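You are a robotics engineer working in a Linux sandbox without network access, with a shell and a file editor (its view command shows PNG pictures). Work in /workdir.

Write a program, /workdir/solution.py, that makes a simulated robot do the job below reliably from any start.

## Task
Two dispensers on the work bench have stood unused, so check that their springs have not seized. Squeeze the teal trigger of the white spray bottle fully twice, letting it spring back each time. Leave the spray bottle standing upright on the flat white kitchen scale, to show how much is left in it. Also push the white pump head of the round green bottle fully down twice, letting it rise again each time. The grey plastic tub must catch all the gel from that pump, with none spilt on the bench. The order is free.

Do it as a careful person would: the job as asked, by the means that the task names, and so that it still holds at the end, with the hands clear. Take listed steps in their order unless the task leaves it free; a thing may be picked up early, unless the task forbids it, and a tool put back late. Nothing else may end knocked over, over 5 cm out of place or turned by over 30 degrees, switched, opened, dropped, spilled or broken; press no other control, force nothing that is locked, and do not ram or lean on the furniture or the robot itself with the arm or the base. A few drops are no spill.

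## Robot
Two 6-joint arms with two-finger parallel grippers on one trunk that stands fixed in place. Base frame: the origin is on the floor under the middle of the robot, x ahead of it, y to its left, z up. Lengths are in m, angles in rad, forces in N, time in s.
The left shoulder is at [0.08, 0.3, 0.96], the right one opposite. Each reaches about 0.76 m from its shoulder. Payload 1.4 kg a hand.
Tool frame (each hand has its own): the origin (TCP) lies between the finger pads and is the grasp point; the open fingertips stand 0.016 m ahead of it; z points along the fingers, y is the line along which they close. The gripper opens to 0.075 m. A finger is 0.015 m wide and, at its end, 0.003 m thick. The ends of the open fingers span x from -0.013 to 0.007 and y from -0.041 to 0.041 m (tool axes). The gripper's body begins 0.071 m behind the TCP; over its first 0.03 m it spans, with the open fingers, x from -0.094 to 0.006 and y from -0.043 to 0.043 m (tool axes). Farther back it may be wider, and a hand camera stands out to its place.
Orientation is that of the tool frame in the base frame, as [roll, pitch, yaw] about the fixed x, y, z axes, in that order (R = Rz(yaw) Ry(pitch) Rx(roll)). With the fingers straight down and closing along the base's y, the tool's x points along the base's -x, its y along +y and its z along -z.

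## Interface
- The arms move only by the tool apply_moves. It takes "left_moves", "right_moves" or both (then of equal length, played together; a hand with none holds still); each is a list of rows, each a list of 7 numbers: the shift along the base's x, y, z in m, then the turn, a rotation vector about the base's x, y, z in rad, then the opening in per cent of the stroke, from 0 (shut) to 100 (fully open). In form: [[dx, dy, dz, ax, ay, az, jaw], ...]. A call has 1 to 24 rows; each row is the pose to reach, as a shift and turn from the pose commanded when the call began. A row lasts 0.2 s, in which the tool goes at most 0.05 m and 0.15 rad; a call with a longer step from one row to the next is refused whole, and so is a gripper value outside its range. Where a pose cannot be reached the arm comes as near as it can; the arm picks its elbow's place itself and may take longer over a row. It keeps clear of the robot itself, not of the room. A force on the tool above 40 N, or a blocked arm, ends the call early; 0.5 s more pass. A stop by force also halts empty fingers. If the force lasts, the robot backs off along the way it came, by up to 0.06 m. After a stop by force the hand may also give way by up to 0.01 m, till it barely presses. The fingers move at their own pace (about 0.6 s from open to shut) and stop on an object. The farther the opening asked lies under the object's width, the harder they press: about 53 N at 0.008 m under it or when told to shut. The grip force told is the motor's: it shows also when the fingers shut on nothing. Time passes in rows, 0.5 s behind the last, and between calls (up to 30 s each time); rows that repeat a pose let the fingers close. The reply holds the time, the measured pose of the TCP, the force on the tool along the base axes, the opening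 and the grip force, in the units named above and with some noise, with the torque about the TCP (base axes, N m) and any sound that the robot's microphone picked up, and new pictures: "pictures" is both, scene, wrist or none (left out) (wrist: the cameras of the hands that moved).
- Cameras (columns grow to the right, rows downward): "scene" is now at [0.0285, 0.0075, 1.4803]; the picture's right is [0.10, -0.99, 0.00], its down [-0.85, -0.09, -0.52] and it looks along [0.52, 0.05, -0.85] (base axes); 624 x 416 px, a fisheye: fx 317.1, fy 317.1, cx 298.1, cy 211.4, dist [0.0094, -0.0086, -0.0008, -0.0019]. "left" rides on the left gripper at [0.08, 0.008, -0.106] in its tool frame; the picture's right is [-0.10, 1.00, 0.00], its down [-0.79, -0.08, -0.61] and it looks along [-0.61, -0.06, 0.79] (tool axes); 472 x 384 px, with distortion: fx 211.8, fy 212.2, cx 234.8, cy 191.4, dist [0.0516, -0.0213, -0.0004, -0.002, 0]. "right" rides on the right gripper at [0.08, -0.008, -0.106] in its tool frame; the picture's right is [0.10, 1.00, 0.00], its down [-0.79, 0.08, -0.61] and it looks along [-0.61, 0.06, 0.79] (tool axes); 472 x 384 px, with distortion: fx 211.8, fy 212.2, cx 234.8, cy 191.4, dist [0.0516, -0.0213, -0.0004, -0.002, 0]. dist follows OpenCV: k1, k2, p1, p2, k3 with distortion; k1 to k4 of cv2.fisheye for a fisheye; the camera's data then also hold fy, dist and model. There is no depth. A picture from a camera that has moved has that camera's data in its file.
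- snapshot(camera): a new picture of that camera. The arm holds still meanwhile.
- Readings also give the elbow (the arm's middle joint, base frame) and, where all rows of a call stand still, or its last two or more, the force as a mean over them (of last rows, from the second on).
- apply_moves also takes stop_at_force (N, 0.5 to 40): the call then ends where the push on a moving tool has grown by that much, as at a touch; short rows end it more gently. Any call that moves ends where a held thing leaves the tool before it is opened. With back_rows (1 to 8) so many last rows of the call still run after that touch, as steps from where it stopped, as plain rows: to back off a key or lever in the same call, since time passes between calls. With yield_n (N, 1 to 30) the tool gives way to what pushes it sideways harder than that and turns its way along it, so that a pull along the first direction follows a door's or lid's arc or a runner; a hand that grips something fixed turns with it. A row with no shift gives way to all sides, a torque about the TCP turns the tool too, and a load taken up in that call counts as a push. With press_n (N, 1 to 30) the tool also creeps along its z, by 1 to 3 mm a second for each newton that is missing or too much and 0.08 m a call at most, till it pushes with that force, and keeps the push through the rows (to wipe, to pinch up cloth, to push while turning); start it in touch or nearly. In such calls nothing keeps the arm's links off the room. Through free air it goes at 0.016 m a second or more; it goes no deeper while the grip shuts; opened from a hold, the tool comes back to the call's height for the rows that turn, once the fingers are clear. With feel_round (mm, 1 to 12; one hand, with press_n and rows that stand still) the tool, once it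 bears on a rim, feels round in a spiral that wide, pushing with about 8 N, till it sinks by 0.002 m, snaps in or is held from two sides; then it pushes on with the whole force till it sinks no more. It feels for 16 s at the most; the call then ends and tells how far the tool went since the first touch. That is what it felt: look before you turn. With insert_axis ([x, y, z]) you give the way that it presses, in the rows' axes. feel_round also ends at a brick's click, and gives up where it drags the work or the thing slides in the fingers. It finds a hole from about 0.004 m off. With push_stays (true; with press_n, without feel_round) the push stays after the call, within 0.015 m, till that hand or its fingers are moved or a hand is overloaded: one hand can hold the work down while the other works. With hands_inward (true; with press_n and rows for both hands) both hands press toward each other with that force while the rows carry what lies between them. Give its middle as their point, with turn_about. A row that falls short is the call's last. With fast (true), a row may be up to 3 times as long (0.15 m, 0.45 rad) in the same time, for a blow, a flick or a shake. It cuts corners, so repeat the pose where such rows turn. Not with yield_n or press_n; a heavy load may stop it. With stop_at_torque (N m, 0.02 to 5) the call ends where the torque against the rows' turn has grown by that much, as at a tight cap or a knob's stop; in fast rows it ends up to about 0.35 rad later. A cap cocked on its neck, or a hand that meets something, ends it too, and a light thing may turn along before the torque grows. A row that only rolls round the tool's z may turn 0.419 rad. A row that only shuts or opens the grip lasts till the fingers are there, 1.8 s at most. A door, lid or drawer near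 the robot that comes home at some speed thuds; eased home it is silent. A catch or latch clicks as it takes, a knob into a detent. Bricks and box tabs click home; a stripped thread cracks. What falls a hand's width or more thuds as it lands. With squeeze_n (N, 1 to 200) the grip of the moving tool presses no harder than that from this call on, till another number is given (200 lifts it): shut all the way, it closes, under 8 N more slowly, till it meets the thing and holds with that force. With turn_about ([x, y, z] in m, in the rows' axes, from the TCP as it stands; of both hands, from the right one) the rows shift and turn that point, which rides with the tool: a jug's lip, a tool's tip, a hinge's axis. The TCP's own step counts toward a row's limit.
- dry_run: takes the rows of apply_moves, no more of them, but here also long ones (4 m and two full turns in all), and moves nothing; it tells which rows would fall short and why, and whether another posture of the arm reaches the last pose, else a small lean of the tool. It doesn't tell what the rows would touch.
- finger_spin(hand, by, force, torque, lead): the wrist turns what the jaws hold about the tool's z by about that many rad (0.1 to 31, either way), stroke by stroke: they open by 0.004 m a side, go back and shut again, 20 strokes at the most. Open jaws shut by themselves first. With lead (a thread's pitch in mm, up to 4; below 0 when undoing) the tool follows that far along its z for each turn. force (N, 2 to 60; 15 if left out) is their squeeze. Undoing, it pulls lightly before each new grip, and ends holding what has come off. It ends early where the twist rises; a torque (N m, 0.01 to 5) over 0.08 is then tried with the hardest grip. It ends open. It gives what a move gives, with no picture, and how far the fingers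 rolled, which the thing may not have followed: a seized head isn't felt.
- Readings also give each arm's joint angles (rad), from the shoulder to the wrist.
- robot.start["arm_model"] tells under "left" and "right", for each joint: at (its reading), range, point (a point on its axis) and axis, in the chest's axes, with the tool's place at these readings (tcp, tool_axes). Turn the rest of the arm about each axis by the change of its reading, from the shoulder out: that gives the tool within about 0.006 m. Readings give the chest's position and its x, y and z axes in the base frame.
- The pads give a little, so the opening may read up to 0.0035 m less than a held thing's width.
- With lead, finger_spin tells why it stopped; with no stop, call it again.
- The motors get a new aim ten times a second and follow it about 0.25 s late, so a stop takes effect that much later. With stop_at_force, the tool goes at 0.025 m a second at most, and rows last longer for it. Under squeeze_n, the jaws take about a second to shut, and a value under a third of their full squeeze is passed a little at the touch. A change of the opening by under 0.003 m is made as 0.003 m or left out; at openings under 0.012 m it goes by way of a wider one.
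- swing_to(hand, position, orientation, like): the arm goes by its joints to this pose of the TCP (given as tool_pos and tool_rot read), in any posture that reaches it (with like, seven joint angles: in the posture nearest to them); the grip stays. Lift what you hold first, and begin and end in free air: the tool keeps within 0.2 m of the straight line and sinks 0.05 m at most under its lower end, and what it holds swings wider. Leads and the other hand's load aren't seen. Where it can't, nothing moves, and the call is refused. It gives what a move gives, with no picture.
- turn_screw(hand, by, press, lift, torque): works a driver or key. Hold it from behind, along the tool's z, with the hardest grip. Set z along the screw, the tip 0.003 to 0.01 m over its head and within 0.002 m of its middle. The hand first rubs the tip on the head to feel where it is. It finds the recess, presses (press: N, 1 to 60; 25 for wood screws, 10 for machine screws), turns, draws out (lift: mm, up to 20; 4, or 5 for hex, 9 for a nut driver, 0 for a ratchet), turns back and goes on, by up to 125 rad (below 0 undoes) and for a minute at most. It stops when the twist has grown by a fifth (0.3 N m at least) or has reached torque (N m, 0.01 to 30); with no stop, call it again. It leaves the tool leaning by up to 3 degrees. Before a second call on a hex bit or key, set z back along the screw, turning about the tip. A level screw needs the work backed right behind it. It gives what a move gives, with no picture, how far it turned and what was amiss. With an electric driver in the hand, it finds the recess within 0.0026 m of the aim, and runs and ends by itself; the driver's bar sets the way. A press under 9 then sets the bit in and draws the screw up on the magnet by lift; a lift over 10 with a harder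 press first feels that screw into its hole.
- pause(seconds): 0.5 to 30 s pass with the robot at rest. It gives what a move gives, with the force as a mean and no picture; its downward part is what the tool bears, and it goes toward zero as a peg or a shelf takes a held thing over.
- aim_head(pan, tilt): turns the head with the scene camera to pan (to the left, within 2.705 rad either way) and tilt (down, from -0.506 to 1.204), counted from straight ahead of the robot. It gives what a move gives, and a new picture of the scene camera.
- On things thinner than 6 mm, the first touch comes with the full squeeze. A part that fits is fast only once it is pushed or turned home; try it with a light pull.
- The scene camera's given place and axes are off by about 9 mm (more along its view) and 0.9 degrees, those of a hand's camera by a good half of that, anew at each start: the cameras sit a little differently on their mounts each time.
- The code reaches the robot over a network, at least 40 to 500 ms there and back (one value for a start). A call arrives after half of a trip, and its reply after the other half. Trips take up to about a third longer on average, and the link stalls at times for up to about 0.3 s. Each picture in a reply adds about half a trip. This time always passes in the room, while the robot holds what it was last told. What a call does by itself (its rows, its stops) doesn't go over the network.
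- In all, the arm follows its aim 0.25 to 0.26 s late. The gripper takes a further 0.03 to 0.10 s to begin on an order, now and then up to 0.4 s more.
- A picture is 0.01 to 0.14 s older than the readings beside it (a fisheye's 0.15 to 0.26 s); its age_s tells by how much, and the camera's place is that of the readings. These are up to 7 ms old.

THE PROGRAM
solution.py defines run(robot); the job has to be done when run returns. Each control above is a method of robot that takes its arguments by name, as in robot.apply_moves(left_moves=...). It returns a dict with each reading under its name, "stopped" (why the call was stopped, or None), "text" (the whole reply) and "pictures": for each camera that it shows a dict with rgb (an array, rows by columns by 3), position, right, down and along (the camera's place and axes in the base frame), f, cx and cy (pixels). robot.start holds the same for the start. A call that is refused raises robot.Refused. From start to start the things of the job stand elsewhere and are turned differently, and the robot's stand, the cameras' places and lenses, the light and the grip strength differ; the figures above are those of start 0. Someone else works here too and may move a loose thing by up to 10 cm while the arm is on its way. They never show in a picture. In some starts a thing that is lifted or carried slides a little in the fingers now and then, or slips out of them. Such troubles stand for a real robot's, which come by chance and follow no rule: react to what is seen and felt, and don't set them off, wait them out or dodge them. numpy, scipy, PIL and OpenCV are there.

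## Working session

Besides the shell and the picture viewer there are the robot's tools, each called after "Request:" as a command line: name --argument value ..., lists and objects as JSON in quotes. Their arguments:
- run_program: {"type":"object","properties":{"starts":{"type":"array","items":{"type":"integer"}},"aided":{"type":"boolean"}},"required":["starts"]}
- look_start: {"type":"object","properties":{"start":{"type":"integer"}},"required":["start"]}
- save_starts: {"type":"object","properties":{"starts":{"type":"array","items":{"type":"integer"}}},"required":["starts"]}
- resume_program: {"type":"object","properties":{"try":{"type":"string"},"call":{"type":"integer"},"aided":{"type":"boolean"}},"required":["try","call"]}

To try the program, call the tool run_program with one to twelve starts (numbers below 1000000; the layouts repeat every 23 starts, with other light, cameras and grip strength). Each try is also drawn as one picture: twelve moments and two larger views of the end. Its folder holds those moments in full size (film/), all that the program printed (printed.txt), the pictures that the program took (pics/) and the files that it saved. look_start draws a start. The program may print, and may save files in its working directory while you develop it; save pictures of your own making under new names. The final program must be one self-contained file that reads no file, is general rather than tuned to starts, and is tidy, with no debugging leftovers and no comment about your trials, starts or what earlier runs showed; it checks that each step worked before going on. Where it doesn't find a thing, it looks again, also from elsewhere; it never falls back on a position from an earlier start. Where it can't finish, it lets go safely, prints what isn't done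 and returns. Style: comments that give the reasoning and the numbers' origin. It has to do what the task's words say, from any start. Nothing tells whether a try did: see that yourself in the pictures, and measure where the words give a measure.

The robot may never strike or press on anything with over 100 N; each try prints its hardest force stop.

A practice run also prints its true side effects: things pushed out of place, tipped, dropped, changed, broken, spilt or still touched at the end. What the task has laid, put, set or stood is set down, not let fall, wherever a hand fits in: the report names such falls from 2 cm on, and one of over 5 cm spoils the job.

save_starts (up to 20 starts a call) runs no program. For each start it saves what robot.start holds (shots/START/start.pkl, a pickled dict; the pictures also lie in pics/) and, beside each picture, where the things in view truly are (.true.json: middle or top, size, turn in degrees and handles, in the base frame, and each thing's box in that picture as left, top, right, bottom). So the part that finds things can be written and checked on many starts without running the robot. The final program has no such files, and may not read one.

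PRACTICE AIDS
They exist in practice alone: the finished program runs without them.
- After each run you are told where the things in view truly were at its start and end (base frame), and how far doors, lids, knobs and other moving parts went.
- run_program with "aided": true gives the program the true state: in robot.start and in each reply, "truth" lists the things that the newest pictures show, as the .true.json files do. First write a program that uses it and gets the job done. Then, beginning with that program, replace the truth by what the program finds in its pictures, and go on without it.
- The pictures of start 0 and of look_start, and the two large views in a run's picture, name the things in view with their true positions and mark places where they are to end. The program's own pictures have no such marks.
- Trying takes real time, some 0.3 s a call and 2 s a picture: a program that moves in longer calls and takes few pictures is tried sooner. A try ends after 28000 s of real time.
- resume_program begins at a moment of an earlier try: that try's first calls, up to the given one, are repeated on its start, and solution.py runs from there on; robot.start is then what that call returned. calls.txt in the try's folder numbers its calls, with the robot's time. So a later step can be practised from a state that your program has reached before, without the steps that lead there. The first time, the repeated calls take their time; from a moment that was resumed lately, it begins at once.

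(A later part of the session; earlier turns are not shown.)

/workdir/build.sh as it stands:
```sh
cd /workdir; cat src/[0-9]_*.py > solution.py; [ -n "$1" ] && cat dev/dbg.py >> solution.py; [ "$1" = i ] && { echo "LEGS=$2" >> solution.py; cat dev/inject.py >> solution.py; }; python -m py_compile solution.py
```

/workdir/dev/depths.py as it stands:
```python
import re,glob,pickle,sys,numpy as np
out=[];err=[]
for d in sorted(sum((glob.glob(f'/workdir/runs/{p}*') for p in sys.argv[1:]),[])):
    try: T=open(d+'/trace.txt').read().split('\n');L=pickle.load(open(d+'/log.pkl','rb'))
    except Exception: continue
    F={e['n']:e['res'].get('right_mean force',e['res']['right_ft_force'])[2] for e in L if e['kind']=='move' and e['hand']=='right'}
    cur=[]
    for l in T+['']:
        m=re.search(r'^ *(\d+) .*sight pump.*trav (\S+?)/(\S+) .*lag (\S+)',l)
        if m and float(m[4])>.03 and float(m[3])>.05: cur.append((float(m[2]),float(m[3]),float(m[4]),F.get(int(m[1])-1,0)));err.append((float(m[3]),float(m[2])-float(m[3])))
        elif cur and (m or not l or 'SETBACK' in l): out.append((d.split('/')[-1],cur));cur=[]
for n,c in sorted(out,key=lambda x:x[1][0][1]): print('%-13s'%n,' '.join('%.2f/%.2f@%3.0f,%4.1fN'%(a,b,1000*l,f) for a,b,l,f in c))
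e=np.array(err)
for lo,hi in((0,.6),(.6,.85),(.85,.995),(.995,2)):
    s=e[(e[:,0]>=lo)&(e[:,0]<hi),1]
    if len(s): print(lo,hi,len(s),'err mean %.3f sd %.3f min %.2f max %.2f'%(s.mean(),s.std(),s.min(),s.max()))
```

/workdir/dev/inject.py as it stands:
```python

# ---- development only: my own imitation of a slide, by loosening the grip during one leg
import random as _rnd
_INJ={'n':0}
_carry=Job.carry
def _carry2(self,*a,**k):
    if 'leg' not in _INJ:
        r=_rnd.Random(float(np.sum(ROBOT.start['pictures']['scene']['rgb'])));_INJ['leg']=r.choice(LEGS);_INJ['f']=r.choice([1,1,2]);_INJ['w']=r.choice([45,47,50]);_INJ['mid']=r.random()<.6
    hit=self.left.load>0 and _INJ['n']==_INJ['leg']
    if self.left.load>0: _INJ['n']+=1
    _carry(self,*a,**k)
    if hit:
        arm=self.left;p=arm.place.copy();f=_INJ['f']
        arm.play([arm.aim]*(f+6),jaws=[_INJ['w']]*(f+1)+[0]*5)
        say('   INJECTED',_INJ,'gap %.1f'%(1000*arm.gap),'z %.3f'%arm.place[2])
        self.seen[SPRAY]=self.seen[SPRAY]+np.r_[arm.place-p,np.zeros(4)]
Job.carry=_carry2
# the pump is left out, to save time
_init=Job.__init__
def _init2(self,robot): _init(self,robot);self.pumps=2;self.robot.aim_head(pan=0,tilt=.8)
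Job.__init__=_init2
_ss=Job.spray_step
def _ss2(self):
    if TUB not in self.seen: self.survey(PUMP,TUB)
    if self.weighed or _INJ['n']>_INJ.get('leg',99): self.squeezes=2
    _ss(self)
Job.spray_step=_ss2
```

Request:
run_program --starts '[231,471,480]' --aided true

```text
start 231: the program ran to its end; ended at 74 s after 61 calls; force stops 0; side effects: none; picture: runs/053_start231/film.png
truly, at the start (base frame, m): spray bottle middle [0.511, 0.033, 0.995], turned 171.0 degrees; kitchen scale pan top [0.598, 0.26, 0.878], turned -90.0 degrees; stain gel pump middle [0.642, -0.15, 1.038], slid to -0.0 (shut 0.0, open 0.013); kitchen scale middle [0.58, 0.26, 0.869], turned -90.0 degrees; drip tub middle [0.62, -0.2, 0.91], turned 90.0 degrees; stain gel pump bottle middle [0.62, -0.15, 0.934], turned 90.0 degrees; sponge middle [0.75, 0.32, 0.876]; soap end middle [0.78, 0.13, 0.867], turned 60.0 degrees; face cloth middle [0.58, 0.679, 0.863], its own corners [[0.671, 0.572, 0.863], [0.688, 0.768, 0.863], [0.492, 0.783, 0.863], [0.472, 0.59, 0.864]], 100% lying open
truly, at the end (base frame, m): spray bottle trigger middle [0.548, 0.027, 1.085], turned to -0.0 degrees (shut 0.0, open 20.0); spray bottle middle [0.511, 0.033, 0.995], turned 171.0 degrees; kitchen scale pan top [0.598, 0.26, 0.878], turned -90.0 degrees; stain gel pump middle [0.641, -0.15, 1.038], slid to -0.0 (shut 0.0, open 0.013); kitchen scale middle [0.58, 0.26, 0.869], turned -90.0 degrees; drip tub middle [0.62, -0.2, 0.91], turned 90.0 degrees; stain gel pump bottle middle [0.619, -0.15, 0.934], turned 90.0 degrees
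truly, parts that move: stain gel pump slides from 0 (shut) to 13 (open) mm: -0 at the start, -0 to 12.9 on the way, -0 at the end; spray bottle trigger turns from 0 (shut) to 20 (open) degrees: -0 at the start, -0 to -0 on the way, -0 at the end; bobble remover switch turns from 0 (shut) to 50 (open) degrees: -0 at the start, -0 to -0 on the way, -0 at the end
strokes [1.09 1.1 ]

start 471: the program ran to its end; ended at 106 s after 63 calls; force stops 0; side effects: none; picture: runs/053_start471/film.png
truly, at the start (base frame, m): spray bottle trigger middle [0.485, 0.066, 1.085], turned to -0.0 degrees (shut 0.0, open 20.0); spray bottle middle [0.483, 0.103, 0.995], turned 92.0 degrees; kitchen scale pan top [0.598, 0.26, 0.878], turned -90.0 degrees; stain gel pump middle [0.642, -0.15, 1.038], slid to -0.0 (shut 0.0, open 0.013); kitchen scale middle [0.58, 0.26, 0.869], turned -90.0 degrees; drip tub middle [0.62, -0.2, 0.91], turned 90.0 degrees; stain gel pump bottle middle [0.62, -0.15, 0.934], turned 90.0 degrees; sponge middle [0.75, 0.32, 0.876]; face cloth middle [0.58, 0.679, 0.863], its own corners [[0.671, 0.572, 0.863], [0.688, 0.768, 0.863], [0.492, 0.783, 0.863], [0.472, 0.59, 0.864]], 100% lying open
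truly, at the end (base frame, m): spray bottle trigger middle [0.485, 0.066, 1.085], turned to -0.0 degrees (shut 0.0, open 20.0); spray bottle middle [0.483, 0.103, 0.995], turned 92.0 degrees; kitchen scale pan top [0.598, 0.26, 0.878], turned -90.0 degrees; stain gel pump middle [0.642, -0.15, 1.038], slid to -0.0 (shut 0.0, open 0.013); kitchen scale tare button middle [0.494, 0.205, 0.879], slid to -0.0 (shut 0.0, open 0.002); kitchen scale middle [0.58, 0.26, 0.869], turned -90.0 degrees; stain gel pump bottle middle [0.62, -0.15, 0.934], turned 90.0 degrees; drip tub middle [0.62, -0.2, 0.91], turned 90.0 degrees
truly, parts that move: spray bottle trigger turns from 0 (shut) to 20 (open) degrees: -0 at the start, -0 to -0 on the way, -0 at the end; stain gel pump slides from 0 (shut) to 13 (open) mm: -0 at the start, -0 to 12.9 on the way, -0 at the end; kitchen scale tare button slides from 0 (shut) to 2 (open) mm: -0 at the start, -0 to -0 on the way, -0 at the end; bobble remover switch turns from 0 (shut) to 50 (open) degrees: -0 at the start, -0 to -0 on the way, -0 at the end
strokes [1.   0.93]

start 480: the program ran to its end; ended at 67 s after 47 calls; force stops 0; side effects: none; picture: runs/053_start480/film.png
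truly, at the start (base frame, m): spray bottle trigger middle [0.476, 0.036, 1.085], turned to -0.0 degrees (shut 0.0, open 20.0); spray bottle middle [0.469, 0.072, 0.995], turned 102.0 degrees; kitchen scale pan top [0.548, 0.26, 0.878], turned -90.0 degrees; stain gel pump middle [0.592, -0.15, 1.038], slid to -0.0 (shut 0.0, open 0.013); kitchen scale middle [0.53, 0.26, 0.869], turned -90.0 degrees; drip tub middle [0.57, -0.2, 0.91], turned 90.0 degrees; sponge middle [0.7, 0.32, 0.876]; stain gel pump bottle middle [0.57, -0.15, 0.934], turned 90.0 degrees; face cloth middle [0.53, 0.679, 0.863], its own corners [[0.621, 0.572, 0.863], [0.638, 0.768, 0.863], [0.442, 0.783, 0.863], [0.422, 0.59, 0.864]], 100% lying open; enamel bowl middle [0.82, 0.23, 0.888], turned 90.0 degrees; docket pad middle [0.72, -0.42, 0.864], turned -90.0 degrees; soap end middle [0.76, 0.06, 0.863], turned 110.0 degrees; dosing cup middle [0.82, 0.4, 0.898], turned -90.0 degrees
truly, at the end (base frame, m): spray bottle trigger middle [0.476, 0.036, 1.085], turned to -0.0 degrees (shut 0.0, open 20.0); spray bottle middle [0.469, 0.072, 0.995], turned 102.0 degrees; kitchen scale pan top [0.548, 0.26, 0.878], turned -90.0 degrees; stain gel pump middle [0.592, -0.15, 1.038], slid to -0.0 (shut 0.0, open 0.013); kitchen scale tare button middle [0.444, 0.205, 0.879], slid to -0.0 (shut 0.0, open 0.002); kitchen scale middle [0.53, 0.26, 0.869], turned -90.0 degrees; stain gel pump bottle middle [0.57, -0.15, 0.934], turned 90.0 degrees; drip tub middle [0.57, -0.2, 0.91], turned 90.0 degrees; sponge middle [0.7, 0.32, 0.876]
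truly, parts that move: spray bottle trigger turns from 0 (shut) to 20 (open) degrees: -0 at the start, -0 to -0 on the way, -0 at the end; stain gel pump slides from 0 (shut) to 13 (open) mm: -0 at the start, -0 to 13 on the way, -0 at the end; kitchen scale tare button slides from 0 (shut) to 2 (open) mm: -0 at the start, -0 to -0 on the way, -0 at the end; bobble remover switch turns from 0 (shut) to 50 (open) degrees: -0 at the start, -0 to -0 on the way, -0 at the end
strokes [0.98 0.98]
```

```bash
cd /workdir && python dev/depths.py 053 | cut -c1-200; sh build.sh && cp solution.py tmp/solution_final4.py && cp -r src tmp/src_054 && python -m pyflakes solution.py 2>&1 | head; ls runs/049_start481/pics | head -8; cat runs/049_start481/pics/$(ls runs/049_start481/pics | grep json | head -1) | head -c 600; echo; tail -22 solution.py
```

```text
053_start231  0.31/0.30@ 47, 9.9N 0.78/0.79@105,22.3N 0.84/0.85@115,24.6N 0.92/0.94@118,25.7N 1.09/0.95@122,26.5N 0.96/0.99@125,26.9N
053_start231  0.36/0.35@ 47, 9.7N 0.81/0.82@105,22.4N 0.89/0.91@115,25.0N 0.91/0.93@119,25.9N 1.10/0.98@122,26.6N 0.96/0.98@126,27.1N
053_start471  0.36/0.36@ 60,11.1N 0.77/0.78@113,20.3N 0.88/0.90@129,23.8N 0.90/0.92@133,24.2N 0.90/0.95@136,24.9N 0.93/0.99@139,25.4N
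053_start471  0.44/0.45@ 70,12.6N 0.75/0.76@114,21.1N 0.88/0.88@128,23.8N 0.94/0.96@132,24.4N 1.00/0.98@135,25.1N 0.94/0.99@138,25.4N
053_start480  0.65/0.67@ 55,11.9N 0.98/1.00@ 92,19.9N 0.97/1.00@ 97,21.0N
053_start480  0.79/0.81@ 59,13.3N 0.98/1.00@ 79,17.7N 0.98/1.00@ 84,18.1N
0 0.6 4 err mean 0.003 sd 0.008 min -0.01 max 0.01
0.6 0.85 6 err mean -0.013 sd 0.005 min -0.02 max -0.01
0.85 0.995 16 err mean -0.004 sd 0.054 min -0.06 max 0.14
0.995 2 4 err mean -0.023 sd 0.004 min -0.03 max -0.02
python3.13: No module named pyflakes
000_left.json
000_left.png
000_right.json
000_right.png
000_scene.json
000_scene.png
003_left.json
003_left.png
{"position": [0.3178, 0.3073, 0.994], "right": [0.0986, 0.9951, -0.0064], "down": [0.79, -0.0744, 0.6085], "along": [0.6051, -0.065, -0.7936], "f": 211.8, "cx": 234.8, "cy": 191.4, "fy": 212.2, "dist": [0.0516, -0.0213, -0.0004, -0.002, 0], "model": "radial", "age_s": 0.054}
            try:
                action()
            except (Setback, self.robot.Refused) as setback:
                print("setback:", setback)


def run(robot):
    job = Job(robot)
    for arm in (job.left, job.right):
        job.attempt(lambda: job.prepare(arm), arm)
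    # Each attempt looks first and takes up the work where it stands; the spare ones are for setbacks.
    for _ in range(5):
        if len(job.strokes) < 2:
            job.attempt(job.pump, job.right)
    for _ in range(12):
        if not (job.weighed and job.squeezes >= 2):
            job.attempt(job.spray_step, job.left)
    pumps = sum(depth > 0.92 for depth in job.strokes)  # at the stop, the picture tells 0.93 or more
    undone = [text for text, done in ((f"the pump went fully down {pumps} of 2 times", pumps >= 2),
                                      (f"the trigger was squeezed {job.squeezes} of 2 times", job.squeezes >= 2),
                                      ("the spray bottle was not seen on the scale", job.weighed)) if not done]
    print("not done: " + "; ".join(undone) if undone else "done")
```

Request:
run_program --starts '[483,484,485,486,487,488,489,490,491,492,493,494]'

```text
start 483: the program ran to its end; ended at 179 s after 121 calls; force stops 0; side effects: none; picture: runs/054_start483/film.png
truly, at the start (base frame, m): spray bottle trigger middle [0.504, 0.043, 1.085], turned to -0.0 degrees (shut 0.0, open 20.0); spray bottle middle [0.532, 0.066, 0.995], turned 39.0 degrees; kitchen scale pan top [0.548, 0.26, 0.878], turned -90.0 degrees; stain gel pump middle [0.592, -0.15, 1.038], slid to -0.0 (shut 0.0, open 0.013); kitchen scale tare button middle [0.444, 0.205, 0.879], slid to -0.0 (shut 0.0, open 0.002); kitchen scale middle [0.53, 0.26, 0.869], turned -90.0 degrees; drip tub middle [0.57, -0.2, 0.91], turned 90.0 degrees; sponge middle [0.7, 0.32, 0.876]; stain gel pump bottle middle [0.57, -0.15, 0.934], turned 90.0 degrees; soap end middle [0.73, 0.13, 0.867], turned 60.0 degrees; face cloth middle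 [0.53, 0.679, 0.863], its own corners [[0.621, 0.572, 0.863], [0.638, 0.768, 0.863], [0.442, 0.783, 0.863], [0.422, 0.59, 0.864]], 100% lying open; enamel bowl middle [0.82, 0.23, 0.888], turned 90.0 degrees; docket pad middle [0.72, -0.42, 0.864], turned -90.0 degrees; dosing cup middle [0.82, 0.4, 0.898], turned -90.0 degrees; soap end middle [0.76, 0.06, 0.863], turned 110.0 degrees
truly, at the end (base frame, m): spray bottle trigger middle [0.504, 0.232, 1.103], turned to -0.0 degrees (shut 0.0, open 20.0); spray bottle middle [0.534, 0.253, 1.013], turned 36.0 degrees; stain gel pump middle [0.592, -0.15, 1.038], slid to -0.0 (shut 0.0, open 0.013); kitchen scale middle [0.53, 0.26, 0.869], turned -90.0 degrees; stain gel pump bottle middle [0.57, -0.15, 0.934], turned 90.0 degrees; drip tub middle [0.57, -0.2, 0.91], turned 90.0 degrees; sponge middle [0.7, 0.32, 0.876]
truly, parts that move: spray bottle trigger turns from 0 (shut) to 20 (open) degrees: -0 at the start, -0 to 20 on the way, -0 at the end; stain gel pump slides from 0 (shut) to 13 (open) mm: -0 at the start, -0 to 13 on the way, -0 at the end; kitchen scale tare button slides from 0 (shut) to 2 (open) mm: -0 at the start, -0 to -0 on the way, -0 at the end; bobble remover switch turns from 0 (shut) to 50 (open) degrees: -0 at the start, -0 to -0 on the way, -0 at the end
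done

start 484: the program ran to its end; ended at 177 s after 133 calls; force stops 0; side effects: none; picture: runs/054_start484/film.png
truly, at the start (base frame, m): spray bottle middle [0.511, 0.033, 0.995], turned 171.0 degrees; kitchen scale pan top [0.598, 0.26, 0.878], turned -90.0 degrees; stain gel pump middle [0.642, -0.15, 1.038], slid to -0.0 (shut 0.0, open 0.013); kitchen scale middle [0.58, 0.26, 0.869], turned -90.0 degrees; drip tub middle [0.62, -0.2, 0.91], turned 90.0 degrees; stain gel pump bottle middle [0.62, -0.15, 0.934], turned 90.0 degrees; sponge middle [0.75, 0.32, 0.876]; face cloth middle [0.58, 0.679, 0.863], its own corners [[0.671, 0.572, 0.863], [0.688, 0.768, 0.863], [0.492, 0.783, 0.863], [0.472, 0.59, 0.864]], 100% lying open; soap end middle [0.78, 0.13, 0.867], turned 60.0 degrees
truly, at the end (base frame, m): spray bottle trigger middle [0.616, 0.227, 1.103], turned to -0.0 degrees (shut 0.0, open 20.0); spray bottle middle [0.597, 0.258, 1.013], turned 121.0 degrees; kitchen scale pan top [0.598, 0.26, 0.878], turned -90.0 degrees; stain gel pump middle [0.641, -0.15, 1.038], slid to -0.0 (shut 0.0, open 0.013); kitchen scale middle [0.58, 0.26, 0.869], turned -90.0 degrees; drip tub middle [0.62, -0.2, 0.91], turned 90.0 degrees; stain gel pump bottle middle [0.619, -0.15, 0.934], turned 90.0 degrees
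truly, parts that move: stain gel pump slides from 0 (shut) to 13 (open) mm: -0 at the start, -0 to 12.9 on the way, -0 at the end; spray bottle trigger turns from 0 (shut) to 20 (open) degrees: -0 at the start, -0 to 20 on the way, -0 at the end; bobble remover switch turns from 0 (shut) to 50 (open) degrees: -0 at the start, -0 to -0 on the way, -0 at the end
done

start 485: the program ran to its end; ended at 172 s after 122 calls; force stops 0; side effects: none; picture: runs/054_start485/film.png
truly, at the start (base frame, m): spray bottle trigger middle [0.6, 0.067, 1.085], turned to -0.0 degrees (shut 0.0, open 20.0); spray bottle middle [0.582, 0.099, 0.995], turned 119.0 degrees; kitchen scale pan top [0.498, 0.26, 0.878], turned -90.0 degrees; stain gel pump middle [0.542, -0.15, 1.038], slid to -0.0 (shut 0.0, open 0.013); kitchen scale tare button middle [0.394, 0.205, 0.879], slid to -0.0 (shut 0.0, open 0.002); drip tub middle [0.52, -0.2, 0.91], turned 90.0 degrees; kitchen scale middle [0.48, 0.26, 0.869], turned -90.0 degrees; stain gel pump bottle middle [0.52, -0.15, 0.934], turned 90.0 degrees; sponge middle [0.65, 0.32, 0.876]; rubber stamp middle [0.67, -0.56, 0.899], turned -90.0 degrees; face cloth middle [0.48, 0.679, 0.863], its own corners [[0.571, 0.572, 0.863], [0.588, 0.768, 0.863], [0.392, 0.783, 0.863], [0.372, 0.59, 0.864]], 100% lying open; button blank middle [0.795, -0.436, 0.868], turned 90.0 degrees; button blank middle [0.79, -0.47, 0.868], turned 90.0 degrees; knitted wool mat middle [0.828, -0.228, 0.863], its own corners [[0.919, -0.325, 0.863], [0.911, -0.128, 0.863], [0.742, -0.133, 0.863], [0.75, -0.33, 0.863]], 100% lying open; button blank dish middle [0.81, -0.44, 0.867], turned -90.0 degrees
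truly, at the end (base frame, m): spray bottle trigger middle [0.519, 0.229, 1.103], turned to -0.0 degrees (shut 0.0, open 20.0); spray bottle middle [0.499, 0.259, 1.013], turned 123.0 degrees; kitchen scale pan top [0.498, 0.26, 0.878], turned -90.0 degrees; stain gel pump middle [0.542, -0.15, 1.038], slid to -0.0 (shut 0.0, open 0.013); kitchen scale middle [0.48, 0.26, 0.869], turned -90.0 degrees; stain gel pump bottle middle [0.52, -0.15, 0.934], turned 90.0 degrees; drip tub middle [0.52, -0.2, 0.91], turned 90.0 degrees; sponge middle [0.65, 0.32, 0.876]; docket pad middle [0.67, -0.42, 0.864], turned -90.0 degrees; face cloth middle [0.48, 0.679, 0.863], its own corners [[0.571, 0.572, 0.863], [0.588, 0.768, 0.863], [0.392, 0.783, 0.863], [0.372, 0.59, 0.864]], 100% lying open
truly, parts that move: spray bottle trigger turns from 0 (shut) to 20 (open) degrees: -0 at the start, -0 to 20 on the way, -0 at the end; stain gel pump slides from 0 (shut) to 13 (open) mm: -0 at the start, -0 to 13 on the way, -0 at the end; kitchen scale tare button slides from 0 (shut) to 2 (open) mm: -0 at the start, -0 to -0 on the way, -0 at the end; bobble remover switch turns from 0 (shut) to 50 (open) degrees: -0 at the start, -0 to -0 on the way, -0 at the end; soap mill pusher lid turns from 0 (shut) to 100 (open) degrees: -0 at the start, -0 to -0 on the way, -0 at the end
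done

start 486: the program ran to its end; ended at 201 s after 127 calls; force stops 0; side effects: none; picture: runs/054_start486/film.png
truly, at the start (base frame, m): spray bottle trigger middle [0.506, 0.109, 1.085], turned to -0.0 degrees (shut 0.0, open 20.0); spray bottle middle [0.47, 0.119, 0.995], turned 163.0 degrees; kitchen scale pan top [0.548, 0.26, 0.878], turned -90.0 degrees; stain gel pump middle [0.592, -0.15, 1.038], slid to -0.0 (shut 0.0, open 0.013); kitchen scale tare button middle [0.444, 0.205, 0.879], slid to -0.0 (shut 0.0, open 0.002); kitchen scale middle [0.53, 0.26, 0.869], turned -90.0 degrees; drip tub middle [0.57, -0.2, 0.91], turned 90.0 degrees; sponge middle [0.7, 0.32, 0.876]; stain gel pump bottle middle [0.57, -0.15, 0.934], turned 90.0 degrees; soap end middle [0.73, 0.13, 0.867], turned 60.0 degrees; face cloth middle [0.53, 0.679, 0.863], its own corners [[0.621, 0.572, 0.863], [0.638, 0.768, 0.863], [0.442, 0.783, 0.863], [0.422, 0.59, 0.864]], 100% lying open; enamel bowl middle [0.82, 0.23, 0.888], turned 90.0 degrees; docket pad middle [0.72, -0.42, 0.864], turned -90.0 degrees; soap end middle [0.76, 0.06, 0.863], turned 110.0 degrees; dosing cup middle [0.82, 0.4, 0.898], turned -90.0 degrees
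truly, at the end (base frame, m): spray bottle trigger middle [0.57, 0.232, 1.103], turned to -0.0 degrees (shut 0.0, open 20.0); spray bottle middle [0.55, 0.263, 1.013], turned 121.0 degrees; kitchen scale pan top [0.548, 0.26, 0.878], turned -90.0 degrees; stain gel pump middle [0.592, -0.15, 1.038], slid to -0.0 (shut 0.0, open 0.013); kitchen scale middle [0.53, 0.26, 0.869], turned -90.0 degrees; stain gel pump bottle middle [0.57, -0.15, 0.934], turned 90.0 degrees; drip tub middle [0.57, -0.2, 0.91], turned 90.0 degrees; sponge middle [0.7, 0.32, 0.876]
truly, parts that move: spray bottle trigger turns from 0 (shut) to 20 (open) degrees: -0 at the start, -0 to 20 on the way, -0 at the end; stain gel pump slides from 0 (shut) to 13 (open) mm: -0 at the start, -0 to 13 on the way, -0 at the end; kitchen scale tare button slides from 0 (shut) to 2 (open) mm: -0 at the start, -0 to -0 on the way, -0 at the end; bobble remover switch turns from 0 (shut) to 50 (open) degrees: -0 at the start, -0 to -0 on the way, -0 at the end
setback: the pump bottle has moved
done

start 487: the program ran to its end; ended at 149 s after 124 calls; force stops 0; side effects: none; picture: runs/054_start487/film.png
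truly, at the start (base frame, m): spray bottle trigger middle [0.552, 0.019, 1.085], turned to -0.0 degrees (shut 0.0, open 20.0); spray bottle middle [0.532, 0.05, 0.995], turned 123.0 degrees; kitchen scale pan top [0.598, 0.21, 0.878], turned -90.0 degrees; stain gel pump middle [0.642, -0.2, 1.038], slid to -0.0 (shut 0.0, open 0.013); kitchen scale middle [0.58, 0.21, 0.869], turned -90.0 degrees; drip tub middle [0.62, -0.25, 0.91], turned 90.0 degrees; stain gel pump bottle middle [0.62, -0.2, 0.934], turned 90.0 degrees; sponge middle [0.75, 0.27, 0.876]; face cloth middle [0.58, 0.629, 0.863], its own corners [[0.671, 0.522, 0.863], [0.688, 0.718, 0.863], [0.492, 0.733, 0.863], [0.472, 0.54, 0.864]], 100% lying open
truly, at the end (base frame, m): spray bottle trigger middle [0.612, 0.18, 1.103], turned to -0.0 degrees (shut 0.0, open 20.0); spray bottle middle [0.598, 0.214, 1.013], turned 112.0 degrees; kitchen scale pan top [0.598, 0.21, 0.878], turned -90.0 degrees; stain gel pump middle [0.642, -0.2, 1.038], slid to -0.0 (shut 0.0, open 0.013); kitchen scale middle [0.58, 0.21, 0.869], turned -90.0 degrees; stain gel pump bottle middle [0.62, -0.2, 0.934], turned 90.0 degrees; drip tub middle [0.62, -0.25, 0.91], turned 90.0 degrees
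truly, parts that move: spray bottle trigger turns from 0 (shut) to 20 (open) degrees: -0 at the start, -0 to 20 on the way, -0 at the end; stain gel pump slides from 0 (shut) to 13 (open) mm: -0 at the start, -0 to 13 on the way, -0 at the end; kitchen scale tare button slides from 0 (shut) to 2 (open) mm: -0 at the start, -0 to -0 on the way, -0 at the end; bobble remover switch turns from 0 (shut) to 50 (open) degrees: -0 at the start, -0 to -0 on the way, -0 at the end
done

start 488: the program ran to its end; ended at 160 s after 132 calls; force stops 0; side effects: none; picture: runs/054_start488/film.png
truly, at the start (base frame, m): spray bottle trigger middle [0.451, -0.029, 1.085], turned to -0.0 degrees (shut 0.0, open 20.0); spray bottle middle [0.448, 0.008, 0.995], turned 95.0 degrees; kitchen scale pan top [0.548, 0.21, 0.878], turned -90.0 degrees; stain gel pump middle [0.592, -0.2, 1.038], slid to -0.0 (shut 0.0, open 0.013); kitchen scale tare button middle [0.444, 0.155, 0.879], slid to -0.0 (shut 0.0, open 0.002); kitchen scale middle [0.53, 0.21, 0.869], turned -90.0 degrees; drip tub middle [0.57, -0.25, 0.91], turned 90.0 degrees; stain gel pump bottle middle [0.57, -0.2, 0.934], turned 90.0 degrees; sponge middle [0.7, 0.27, 0.876]; face cloth middle [0.53, 0.629, 0.863], its own corners [[0.621, 0.522, 0.863], [0.638, 0.718, 0.863], [0.442, 0.733, 0.863], [0.422, 0.54, 0.864]], 100% lying open; soap end middle [0.73, 0.08, 0.867], turned 60.0 degrees; dosing cup middle [0.82, 0.35, 0.898], turned -90.0 degrees; enamel bowl middle [0.82, 0.18, 0.888], turned 90.0 degrees; stirring paddle middle [0.72, 0.6, 0.865], turned 110.0 degrees; docket pad middle [0.72, -0.47, 0.864], turned -90.0 degrees
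truly, at the end (base frame, m): spray bottle trigger middle [0.56, 0.181, 1.103], turned to -0.0 degrees (shut 0.0, open 20.0); spray bottle middle [0.543, 0.213, 1.013], turned 118.0 degrees; kitchen scale pan top [0.548, 0.21, 0.878], turned -90.0 degrees; stain gel pump middle [0.592, -0.2, 1.038], slid to -0.0 (shut 0.0, open 0.013); kitchen scale middle [0.53, 0.21, 0.869], turned -90.0 degrees; stain gel pump bottle middle [0.57, -0.2, 0.934], turned 90.0 degrees; drip tub middle [0.57, -0.25, 0.91], turned 90.0 degrees; sponge middle [0.7, 0.27, 0.876]; face cloth middle [0.53, 0.629, 0.863], its own corners [[0.621, 0.522, 0.863], [0.638, 0.718, 0.863], [0.442, 0.733, 0.863], [0.422, 0.54, 0.864]], 100% lying open
truly, parts that move: spray bottle trigger turns from 0 (shut) to 20 (open) degrees: -0 at the start, -0 to 20 on the way, -0 at the end; stain gel pump slides from 0 (shut) to 13 (open) mm: -0 at the start, -0 to 13 on the way, -0 at the end; kitchen scale tare button slides from 0 (shut) to 2 (open) mm: -0 at the start, -0 to -0 on the way, -0 at the end; bobble remover switch turns from 0 (shut) to 50 (open) degrees: -0 at the start, -0 to -0 on the way, -0 at the end
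done

start 489: the program ran to its end; ended at 251 s after 152 calls; force stops 0; side effects: none; picture: runs/054_start489/film.png
truly, at the start (base frame, m): spray bottle trigger middle [0.55, 0.01, 1.085], turned to -0.0 degrees (shut 0.0, open 20.0); spray bottle middle [0.563, 0.045, 0.995], turned 69.0 degrees; kitchen scale pan top [0.548, 0.26, 0.878], turned -90.0 degrees; stain gel pump middle [0.592, -0.15, 1.038], slid to -0.0 (shut 0.0, open 0.013); kitchen scale tare button middle [0.444, 0.205, 0.879], slid to -0.0 (shut 0.0, open 0.002); kitchen scale middle [0.53, 0.26, 0.869], turned -90.0 degrees; drip tub middle [0.57, -0.2, 0.91], turned 90.0 degrees; sponge middle [0.7, 0.32, 0.876]; stain gel pump bottle middle [0.57, -0.15, 0.934], turned 90.0 degrees; soap end middle [0.73, 0.13, 0.867], turned 60.0 degrees; face cloth middle [0.53, 0.679, 0.863], its own corners [[0.621, 0.572, 0.863], [0.638, 0.768, 0.863], [0.442, 0.783, 0.863], [0.422, 0.59, 0.864]], 100% lying open; enamel bowl middle [0.82, 0.23, 0.888], turned 90.0 degrees; docket pad middle [0.72, -0.42, 0.864], turned -90.0 degrees; dosing cup middle [0.82, 0.4, 0.898], turned -90.0 degrees; soap end middle [0.76, 0.06, 0.863], turned 110.0 degrees
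truly, at the end (base frame, m): spray bottle trigger middle [0.51, 0.236, 1.103], turned to -0.0 degrees (shut 0.0, open 20.0); spray bottle middle [0.54, 0.256, 1.013], turned 34.0 degrees; stain gel pump middle [0.592, -0.15, 1.038], slid to -0.0 (shut 0.0, open 0.013); kitchen scale middle [0.53, 0.26, 0.869], turned -90.0 degrees; stain gel pump bottle middle [0.57, -0.15, 0.934], turned 90.0 degrees; drip tub middle [0.57, -0.2, 0.91], turned 90.0 degrees; sponge middle [0.7, 0.32, 0.876]
truly, parts that move: spray bottle trigger turns from 0 (shut) to 20 (open) degrees: -0 at the start, -0 to 20 on the way, -0 at the end; stain gel pump slides from 0 (shut) to 13 (open) mm: -0 at the start, -0 to 13 on the way, -0 at the end; kitchen scale tare button slides from 0 (shut) to 2 (open) mm: -0 at the start, -0 to -0 on the way, -0 at the end; bobble remover switch turns from 0 (shut) to 50 (open) degrees: -0 at the start, -0 to -0 on the way, -0 at the end
setback: the left arm was stopped: stopped in row 6 (left hand): the held thing left the tool; the commanded pose is now the measured one
done

start 490: the program ran to its end; ended at 199 s after 120 calls; force stops 0; side effects: none; picture: runs/054_start490/film.png
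truly, at the start (base frame, m): spray bottle middle [0.533, 0.075, 0.995], turned 175.0 degrees; stain gel pump middle [0.592, -0.1, 1.038], slid to -0.0 (shut 0.0, open 0.013); kitchen scale tare button middle [0.444, 0.255, 0.879], slid to -0.0 (shut 0.0, open 0.002); kitchen scale middle [0.53, 0.31, 0.869], turned -90.0 degrees; drip tub middle [0.57, -0.15, 0.91], turned 90.0 degrees; sponge middle [0.7, 0.37, 0.876]; stain gel pump bottle middle [0.57, -0.1, 0.934], turned 90.0 degrees; soap end middle [0.73, 0.18, 0.867], turned 60.0 degrees; docket pad middle [0.72, -0.37, 0.864], turned -90.0 degrees; enamel bowl middle [0.82, 0.28, 0.888], turned 90.0 degrees; dosing cup middle [0.82, 0.45, 0.898], turned -90.0 degrees
truly, at the end (base frame, m): spray bottle trigger middle [0.567, 0.278, 1.103], turned to -0.0 degrees (shut 0.0, open 20.0); spray bottle middle [0.545, 0.307, 1.013], turned 127.0 degrees; kitchen scale pan top [0.548, 0.31, 0.878], turned -90.0 degrees; stain gel pump middle [0.592, -0.1, 1.038], slid to -0.0 (shut 0.0, open 0.013); kitchen scale middle [0.53, 0.31, 0.869], turned -90.0 degrees; drip tub middle [0.57, -0.15, 0.91], turned 90.0 degrees; stain gel pump bottle middle [0.57, -0.1, 0.934], turned 90.0 degrees; sponge middle [0.7, 0.37, 0.876]
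truly, parts that move: stain gel pump slides from 0 (shut) to 13 (open) mm: -0 at the start, -0 to 13 on the way, -0 at the end; kitchen scale tare button slides from 0 (shut) to 2 (open) mm: -0 at the start, -0 to -0 on the way, -0 at the end; spray bottle trigger turns from 0 (shut) to 20 (open) degrees: -0 at the start, -0 to 20 on the way, -0 at the end; bobble remover switch turns from 0 (shut) to 50 (open) degrees: -0 at the start, -0 to -0 on the way, -0 at the end
done

start 491: the program ran to its end; ended at 171 s after 118 calls; force stops 0; side effects: none; picture: runs/054_start491/film.png
truly, at the start (base frame, m): spray bottle trigger middle [0.657, 0.065, 1.085], turned to -0.0 degrees (shut 0.0, open 20.0); spray bottle middle [0.634, 0.093, 0.995], turned 130.0 degrees; kitchen scale pan top [0.548, 0.26, 0.878], turned -90.0 degrees; stain gel pump middle [0.592, -0.15, 1.038], slid to -0.0 (shut 0.0, open 0.013); kitchen scale tare button middle [0.444, 0.205, 0.879], slid to -0.0 (shut 0.0, open 0.002); kitchen scale middle [0.53, 0.26, 0.869], turned -90.0 degrees; drip tub middle [0.57, -0.2, 0.91], turned 90.0 degrees; sponge middle [0.7, 0.32, 0.876]; stain gel pump bottle middle [0.57, -0.15, 0.934], turned 90.0 degrees; enamel bowl middle [0.82, 0.23, 0.888], turned 90.0 degrees; docket pad middle [0.72, -0.42, 0.864], turned -90.0 degrees; dosing cup middle [0.82, 0.4, 0.898], turned -90.0 degrees
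truly, at the end (base frame, m): spray bottle trigger middle [0.56, 0.226, 1.103], turned to -0.0 degrees (shut 0.0, open 20.0); spray bottle middle [0.542, 0.258, 1.013], turned 120.0 degrees; kitchen scale pan top [0.548, 0.26, 0.878], turned -90.0 degrees; stain gel pump middle [0.592, -0.15, 1.038], slid to -0.0 (shut 0.0, open 0.013); kitchen scale middle [0.53, 0.26, 0.869], turned -90.0 degrees; stain gel pump bottle middle [0.57, -0.15, 0.934], turned 90.0 degrees; drip tub middle [0.57, -0.2, 0.91], turned 90.0 degrees; sponge middle [0.7, 0.32, 0.876]
truly, parts that move: spray bottle trigger turns from 0 (shut) to 20 (open) degrees: -0 at the start, -0 to 20 on the way, -0 at the end; stain gel pump slides from 0 (shut) to 13 (open) mm: -0 at the start, -0 to 13 on the way, -0 at the end; kitchen scale tare button slides from 0 (shut) to 2 (open) mm: -0 at the start, -0 to -0 on the way, -0 at the end; bobble remover switch turns from 0 (shut) to 50 (open) degrees: -0 at the start, -0 to -0 on the way, -0 at the end; soap mill pusher lid turns from 0 (shut) to 100 (open) degrees: -0 at the start, -0 to -0 on the way, -0 at the end
done

start 492: the program ran to its end; ended at 171 s after 123 calls; force stops 0; side effects: none; picture: runs/054_start492/film.png
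truly, at the start (base frame, m): spray bottle trigger middle [0.649, 0.017, 1.085], turned to -0.0 degrees (shut 0.0, open 20.0); spray bottle middle [0.622, 0.042, 0.995], turned 137.0 degrees; kitchen scale pan top [0.598, 0.21, 0.878], turned -90.0 degrees; stain gel pump middle [0.642, -0.2, 1.038], slid to -0.0 (shut 0.0, open 0.013); kitchen scale tare button middle [0.494, 0.155, 0.879], slid to -0.0 (shut 0.0, open 0.002); kitchen scale middle [0.58, 0.21, 0.869], turned -90.0 degrees; drip tub middle [0.62, -0.25, 0.91], turned 90.0 degrees; stain gel pump bottle middle [0.62, -0.2, 0.934], turned 90.0 degrees; sponge middle [0.75, 0.27, 0.876]; face cloth middle [0.58, 0.629, 0.863], its own corners [[0.671, 0.522, 0.863], [0.688, 0.718, 0.863], [0.492, 0.733, 0.863], [0.472, 0.54, 0.864]], 100% lying open
truly, at the end (base frame, m): spray bottle trigger middle [0.604, 0.178, 1.103], turned to -0.0 degrees (shut 0.0, open 20.0); spray bottle middle [0.591, 0.212, 1.013], turned 112.0 degrees; kitchen scale pan top [0.598, 0.21, 0.878], turned -90.0 degrees; stain gel pump middle [0.642, -0.2, 1.038], slid to -0.0 (shut 0.0, open 0.013); stain gel pump bottle middle [0.62, -0.2, 0.934], turned 90.0 degrees; drip tub middle [0.62, -0.25, 0.91], turned 90.0 degrees; kitchen scale middle [0.58, 0.21, 0.869], turned -90.0 degrees
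truly, parts that move: spray bottle trigger turns from 0 (shut) to 20 (open) degrees: -0 at the start, -0 to 20 on the way, -0 at the end; stain gel pump slides from 0 (shut) to 13 (open) mm: -0 at the start, -0 to 13 on the way, -0 at the end; kitchen scale tare button slides from 0 (shut) to 2 (open) mm: -0 at the start, -0 to -0 on the way, -0 at the end; bobble remover switch turns from 0 (shut) to 50 (open) degrees: -0 at the start, -0 to -0 on the way, -0 at the end
setback: the right arm was stopped: stopped in row 3 (right hand): the arm was blocked (hand on something outside); the commanded pose is now the measured one
setback: the right arm was stopped: stopped in row 1 (right hand): the arm was blocked (hand on something outside); the commanded pose is now the measured one
done

start 493: the program ran to its end; ended at 151 s after 112 calls; force stops 0; side effects: none; picture: runs/054_start493/film.png
truly, at the start (base frame, m): spray bottle trigger middle [0.416, 0.002, 1.085], turned to -0.0 degrees (shut 0.0, open 20.0); spray bottle middle [0.445, 0.024, 0.995], turned 38.0 degrees; kitchen scale pan top [0.498, 0.21, 0.878], turned -90.0 degrees; stain gel pump middle [0.542, -0.2, 1.038], slid to -0.0 (shut 0.0, open 0.013); kitchen scale tare button middle [0.394, 0.155, 0.879], slid to -0.0 (shut 0.0, open 0.002); kitchen scale middle [0.48, 0.21, 0.869], turned -90.0 degrees; sponge middle [0.65, 0.27, 0.876]; drip tub middle [0.52, -0.25, 0.91], turned 90.0 degrees; stain gel pump bottle middle [0.52, -0.2, 0.934], turned 90.0 degrees; face cloth middle [0.48, 0.629, 0.863], its own corners [[0.571, 0.522, 0.863], [0.588, 0.718, 0.863], [0.392, 0.733, 0.863], [0.372, 0.54, 0.864]], 100% lying open
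truly, at the end (base frame, m): spray bottle trigger middle [0.462, 0.193, 1.103], turned to -0.0 degrees (shut 0.0, open 20.0); spray bottle middle [0.494, 0.211, 1.013], turned 28.0 degrees; stain gel pump middle [0.542, -0.2, 1.038], slid to -0.0 (shut 0.0, open 0.013); stain gel pump bottle middle [0.52, -0.2, 0.934], turned 90.0 degrees; drip tub middle [0.52, -0.25, 0.91], turned 90.0 degrees; kitchen scale middle [0.48, 0.21, 0.869], turned -90.0 degrees; sponge middle [0.65, 0.27, 0.876]; face cloth middle [0.48, 0.629, 0.863], its own corners [[0.571, 0.522, 0.863], [0.588, 0.718, 0.863], [0.392, 0.733, 0.863], [0.372, 0.54, 0.864]], 100% lying open; docket pad middle [0.67, -0.47, 0.864], turned -90.0 degrees
truly, parts that move: spray bottle trigger turns from 0 (shut) to 20 (open) degrees: -0 at the start, -0 to 20 on the way, -0 at the end; stain gel pump slides from 0 (shut) to 13 (open) mm: -0 at the start, -0 to 13 on the way, -0 at the end; kitchen scale tare button slides from 0 (shut) to 2 (open) mm: -0 at the start, -0 to -0 on the way, -0 at the end; bobble remover switch turns from 0 (shut) to 50 (open) degrees: -0 at the start, -0 to -0 on the way, -0 at the end
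done

start 494: the program ran to its end; ended at 192 s after 133 calls; force stops 0; side effects: none; picture: runs/054_start494/film.png
truly, at the start (base frame, m): spray bottle trigger middle [0.485, 0.066, 1.085], turned to -0.0 degrees (shut 0.0, open 20.0); spray bottle middle [0.483, 0.103, 0.995], turned 92.0 degrees; kitchen scale pan top [0.598, 0.26, 0.878], turned -90.0 degrees; stain gel pump middle [0.642, -0.15, 1.038], slid to -0.0 (shut 0.0, open 0.013); kitchen scale middle [0.58, 0.26, 0.869], turned -90.0 degrees; drip tub middle [0.62, -0.2, 0.91], turned 90.0 degrees; stain gel pump bottle middle [0.62, -0.15, 0.934], turned 90.0 degrees; sponge middle [0.75, 0.32, 0.876]; face cloth middle [0.58, 0.679, 0.863], its own corners [[0.671, 0.572, 0.863], [0.688, 0.768, 0.863], [0.492, 0.783, 0.863], [0.472, 0.59, 0.864]], 100% lying open
truly, at the end (base frame, m): spray bottle trigger middle [0.57, 0.241, 1.103], turned to -0.0 degrees (shut 0.0, open 20.0); spray bottle middle [0.601, 0.26, 1.013], turned 32.0 degrees; stain gel pump middle [0.642, -0.15, 1.038], slid to -0.0 (shut 0.0, open 0.013); kitchen scale middle [0.58, 0.26, 0.869], turned -90.0 degrees; stain gel pump bottle middle [0.62, -0.15, 0.934], turned 90.0 degrees; drip tub middle [0.62, -0.2, 0.91], turned 90.0 degrees
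truly, parts that move: spray bottle trigger turns from 0 (shut) to 20 (open) degrees: -0 at the start, -0 to 20 on the way, -0 at the end; stain gel pump slides from 0 (shut) to 13 (open) mm: -0 at the start, -0 to 13 on the way, -0 at the end; kitchen scale tare button slides from 0 (shut) to 2 (open) mm: -0 at the start, -0 to -0 on the way, -0 at the end; bobble remover switch turns from 0 (shut) to 50 (open) degrees: -0 at the start, -0 to -0 on the way, -0 at the end
done
```

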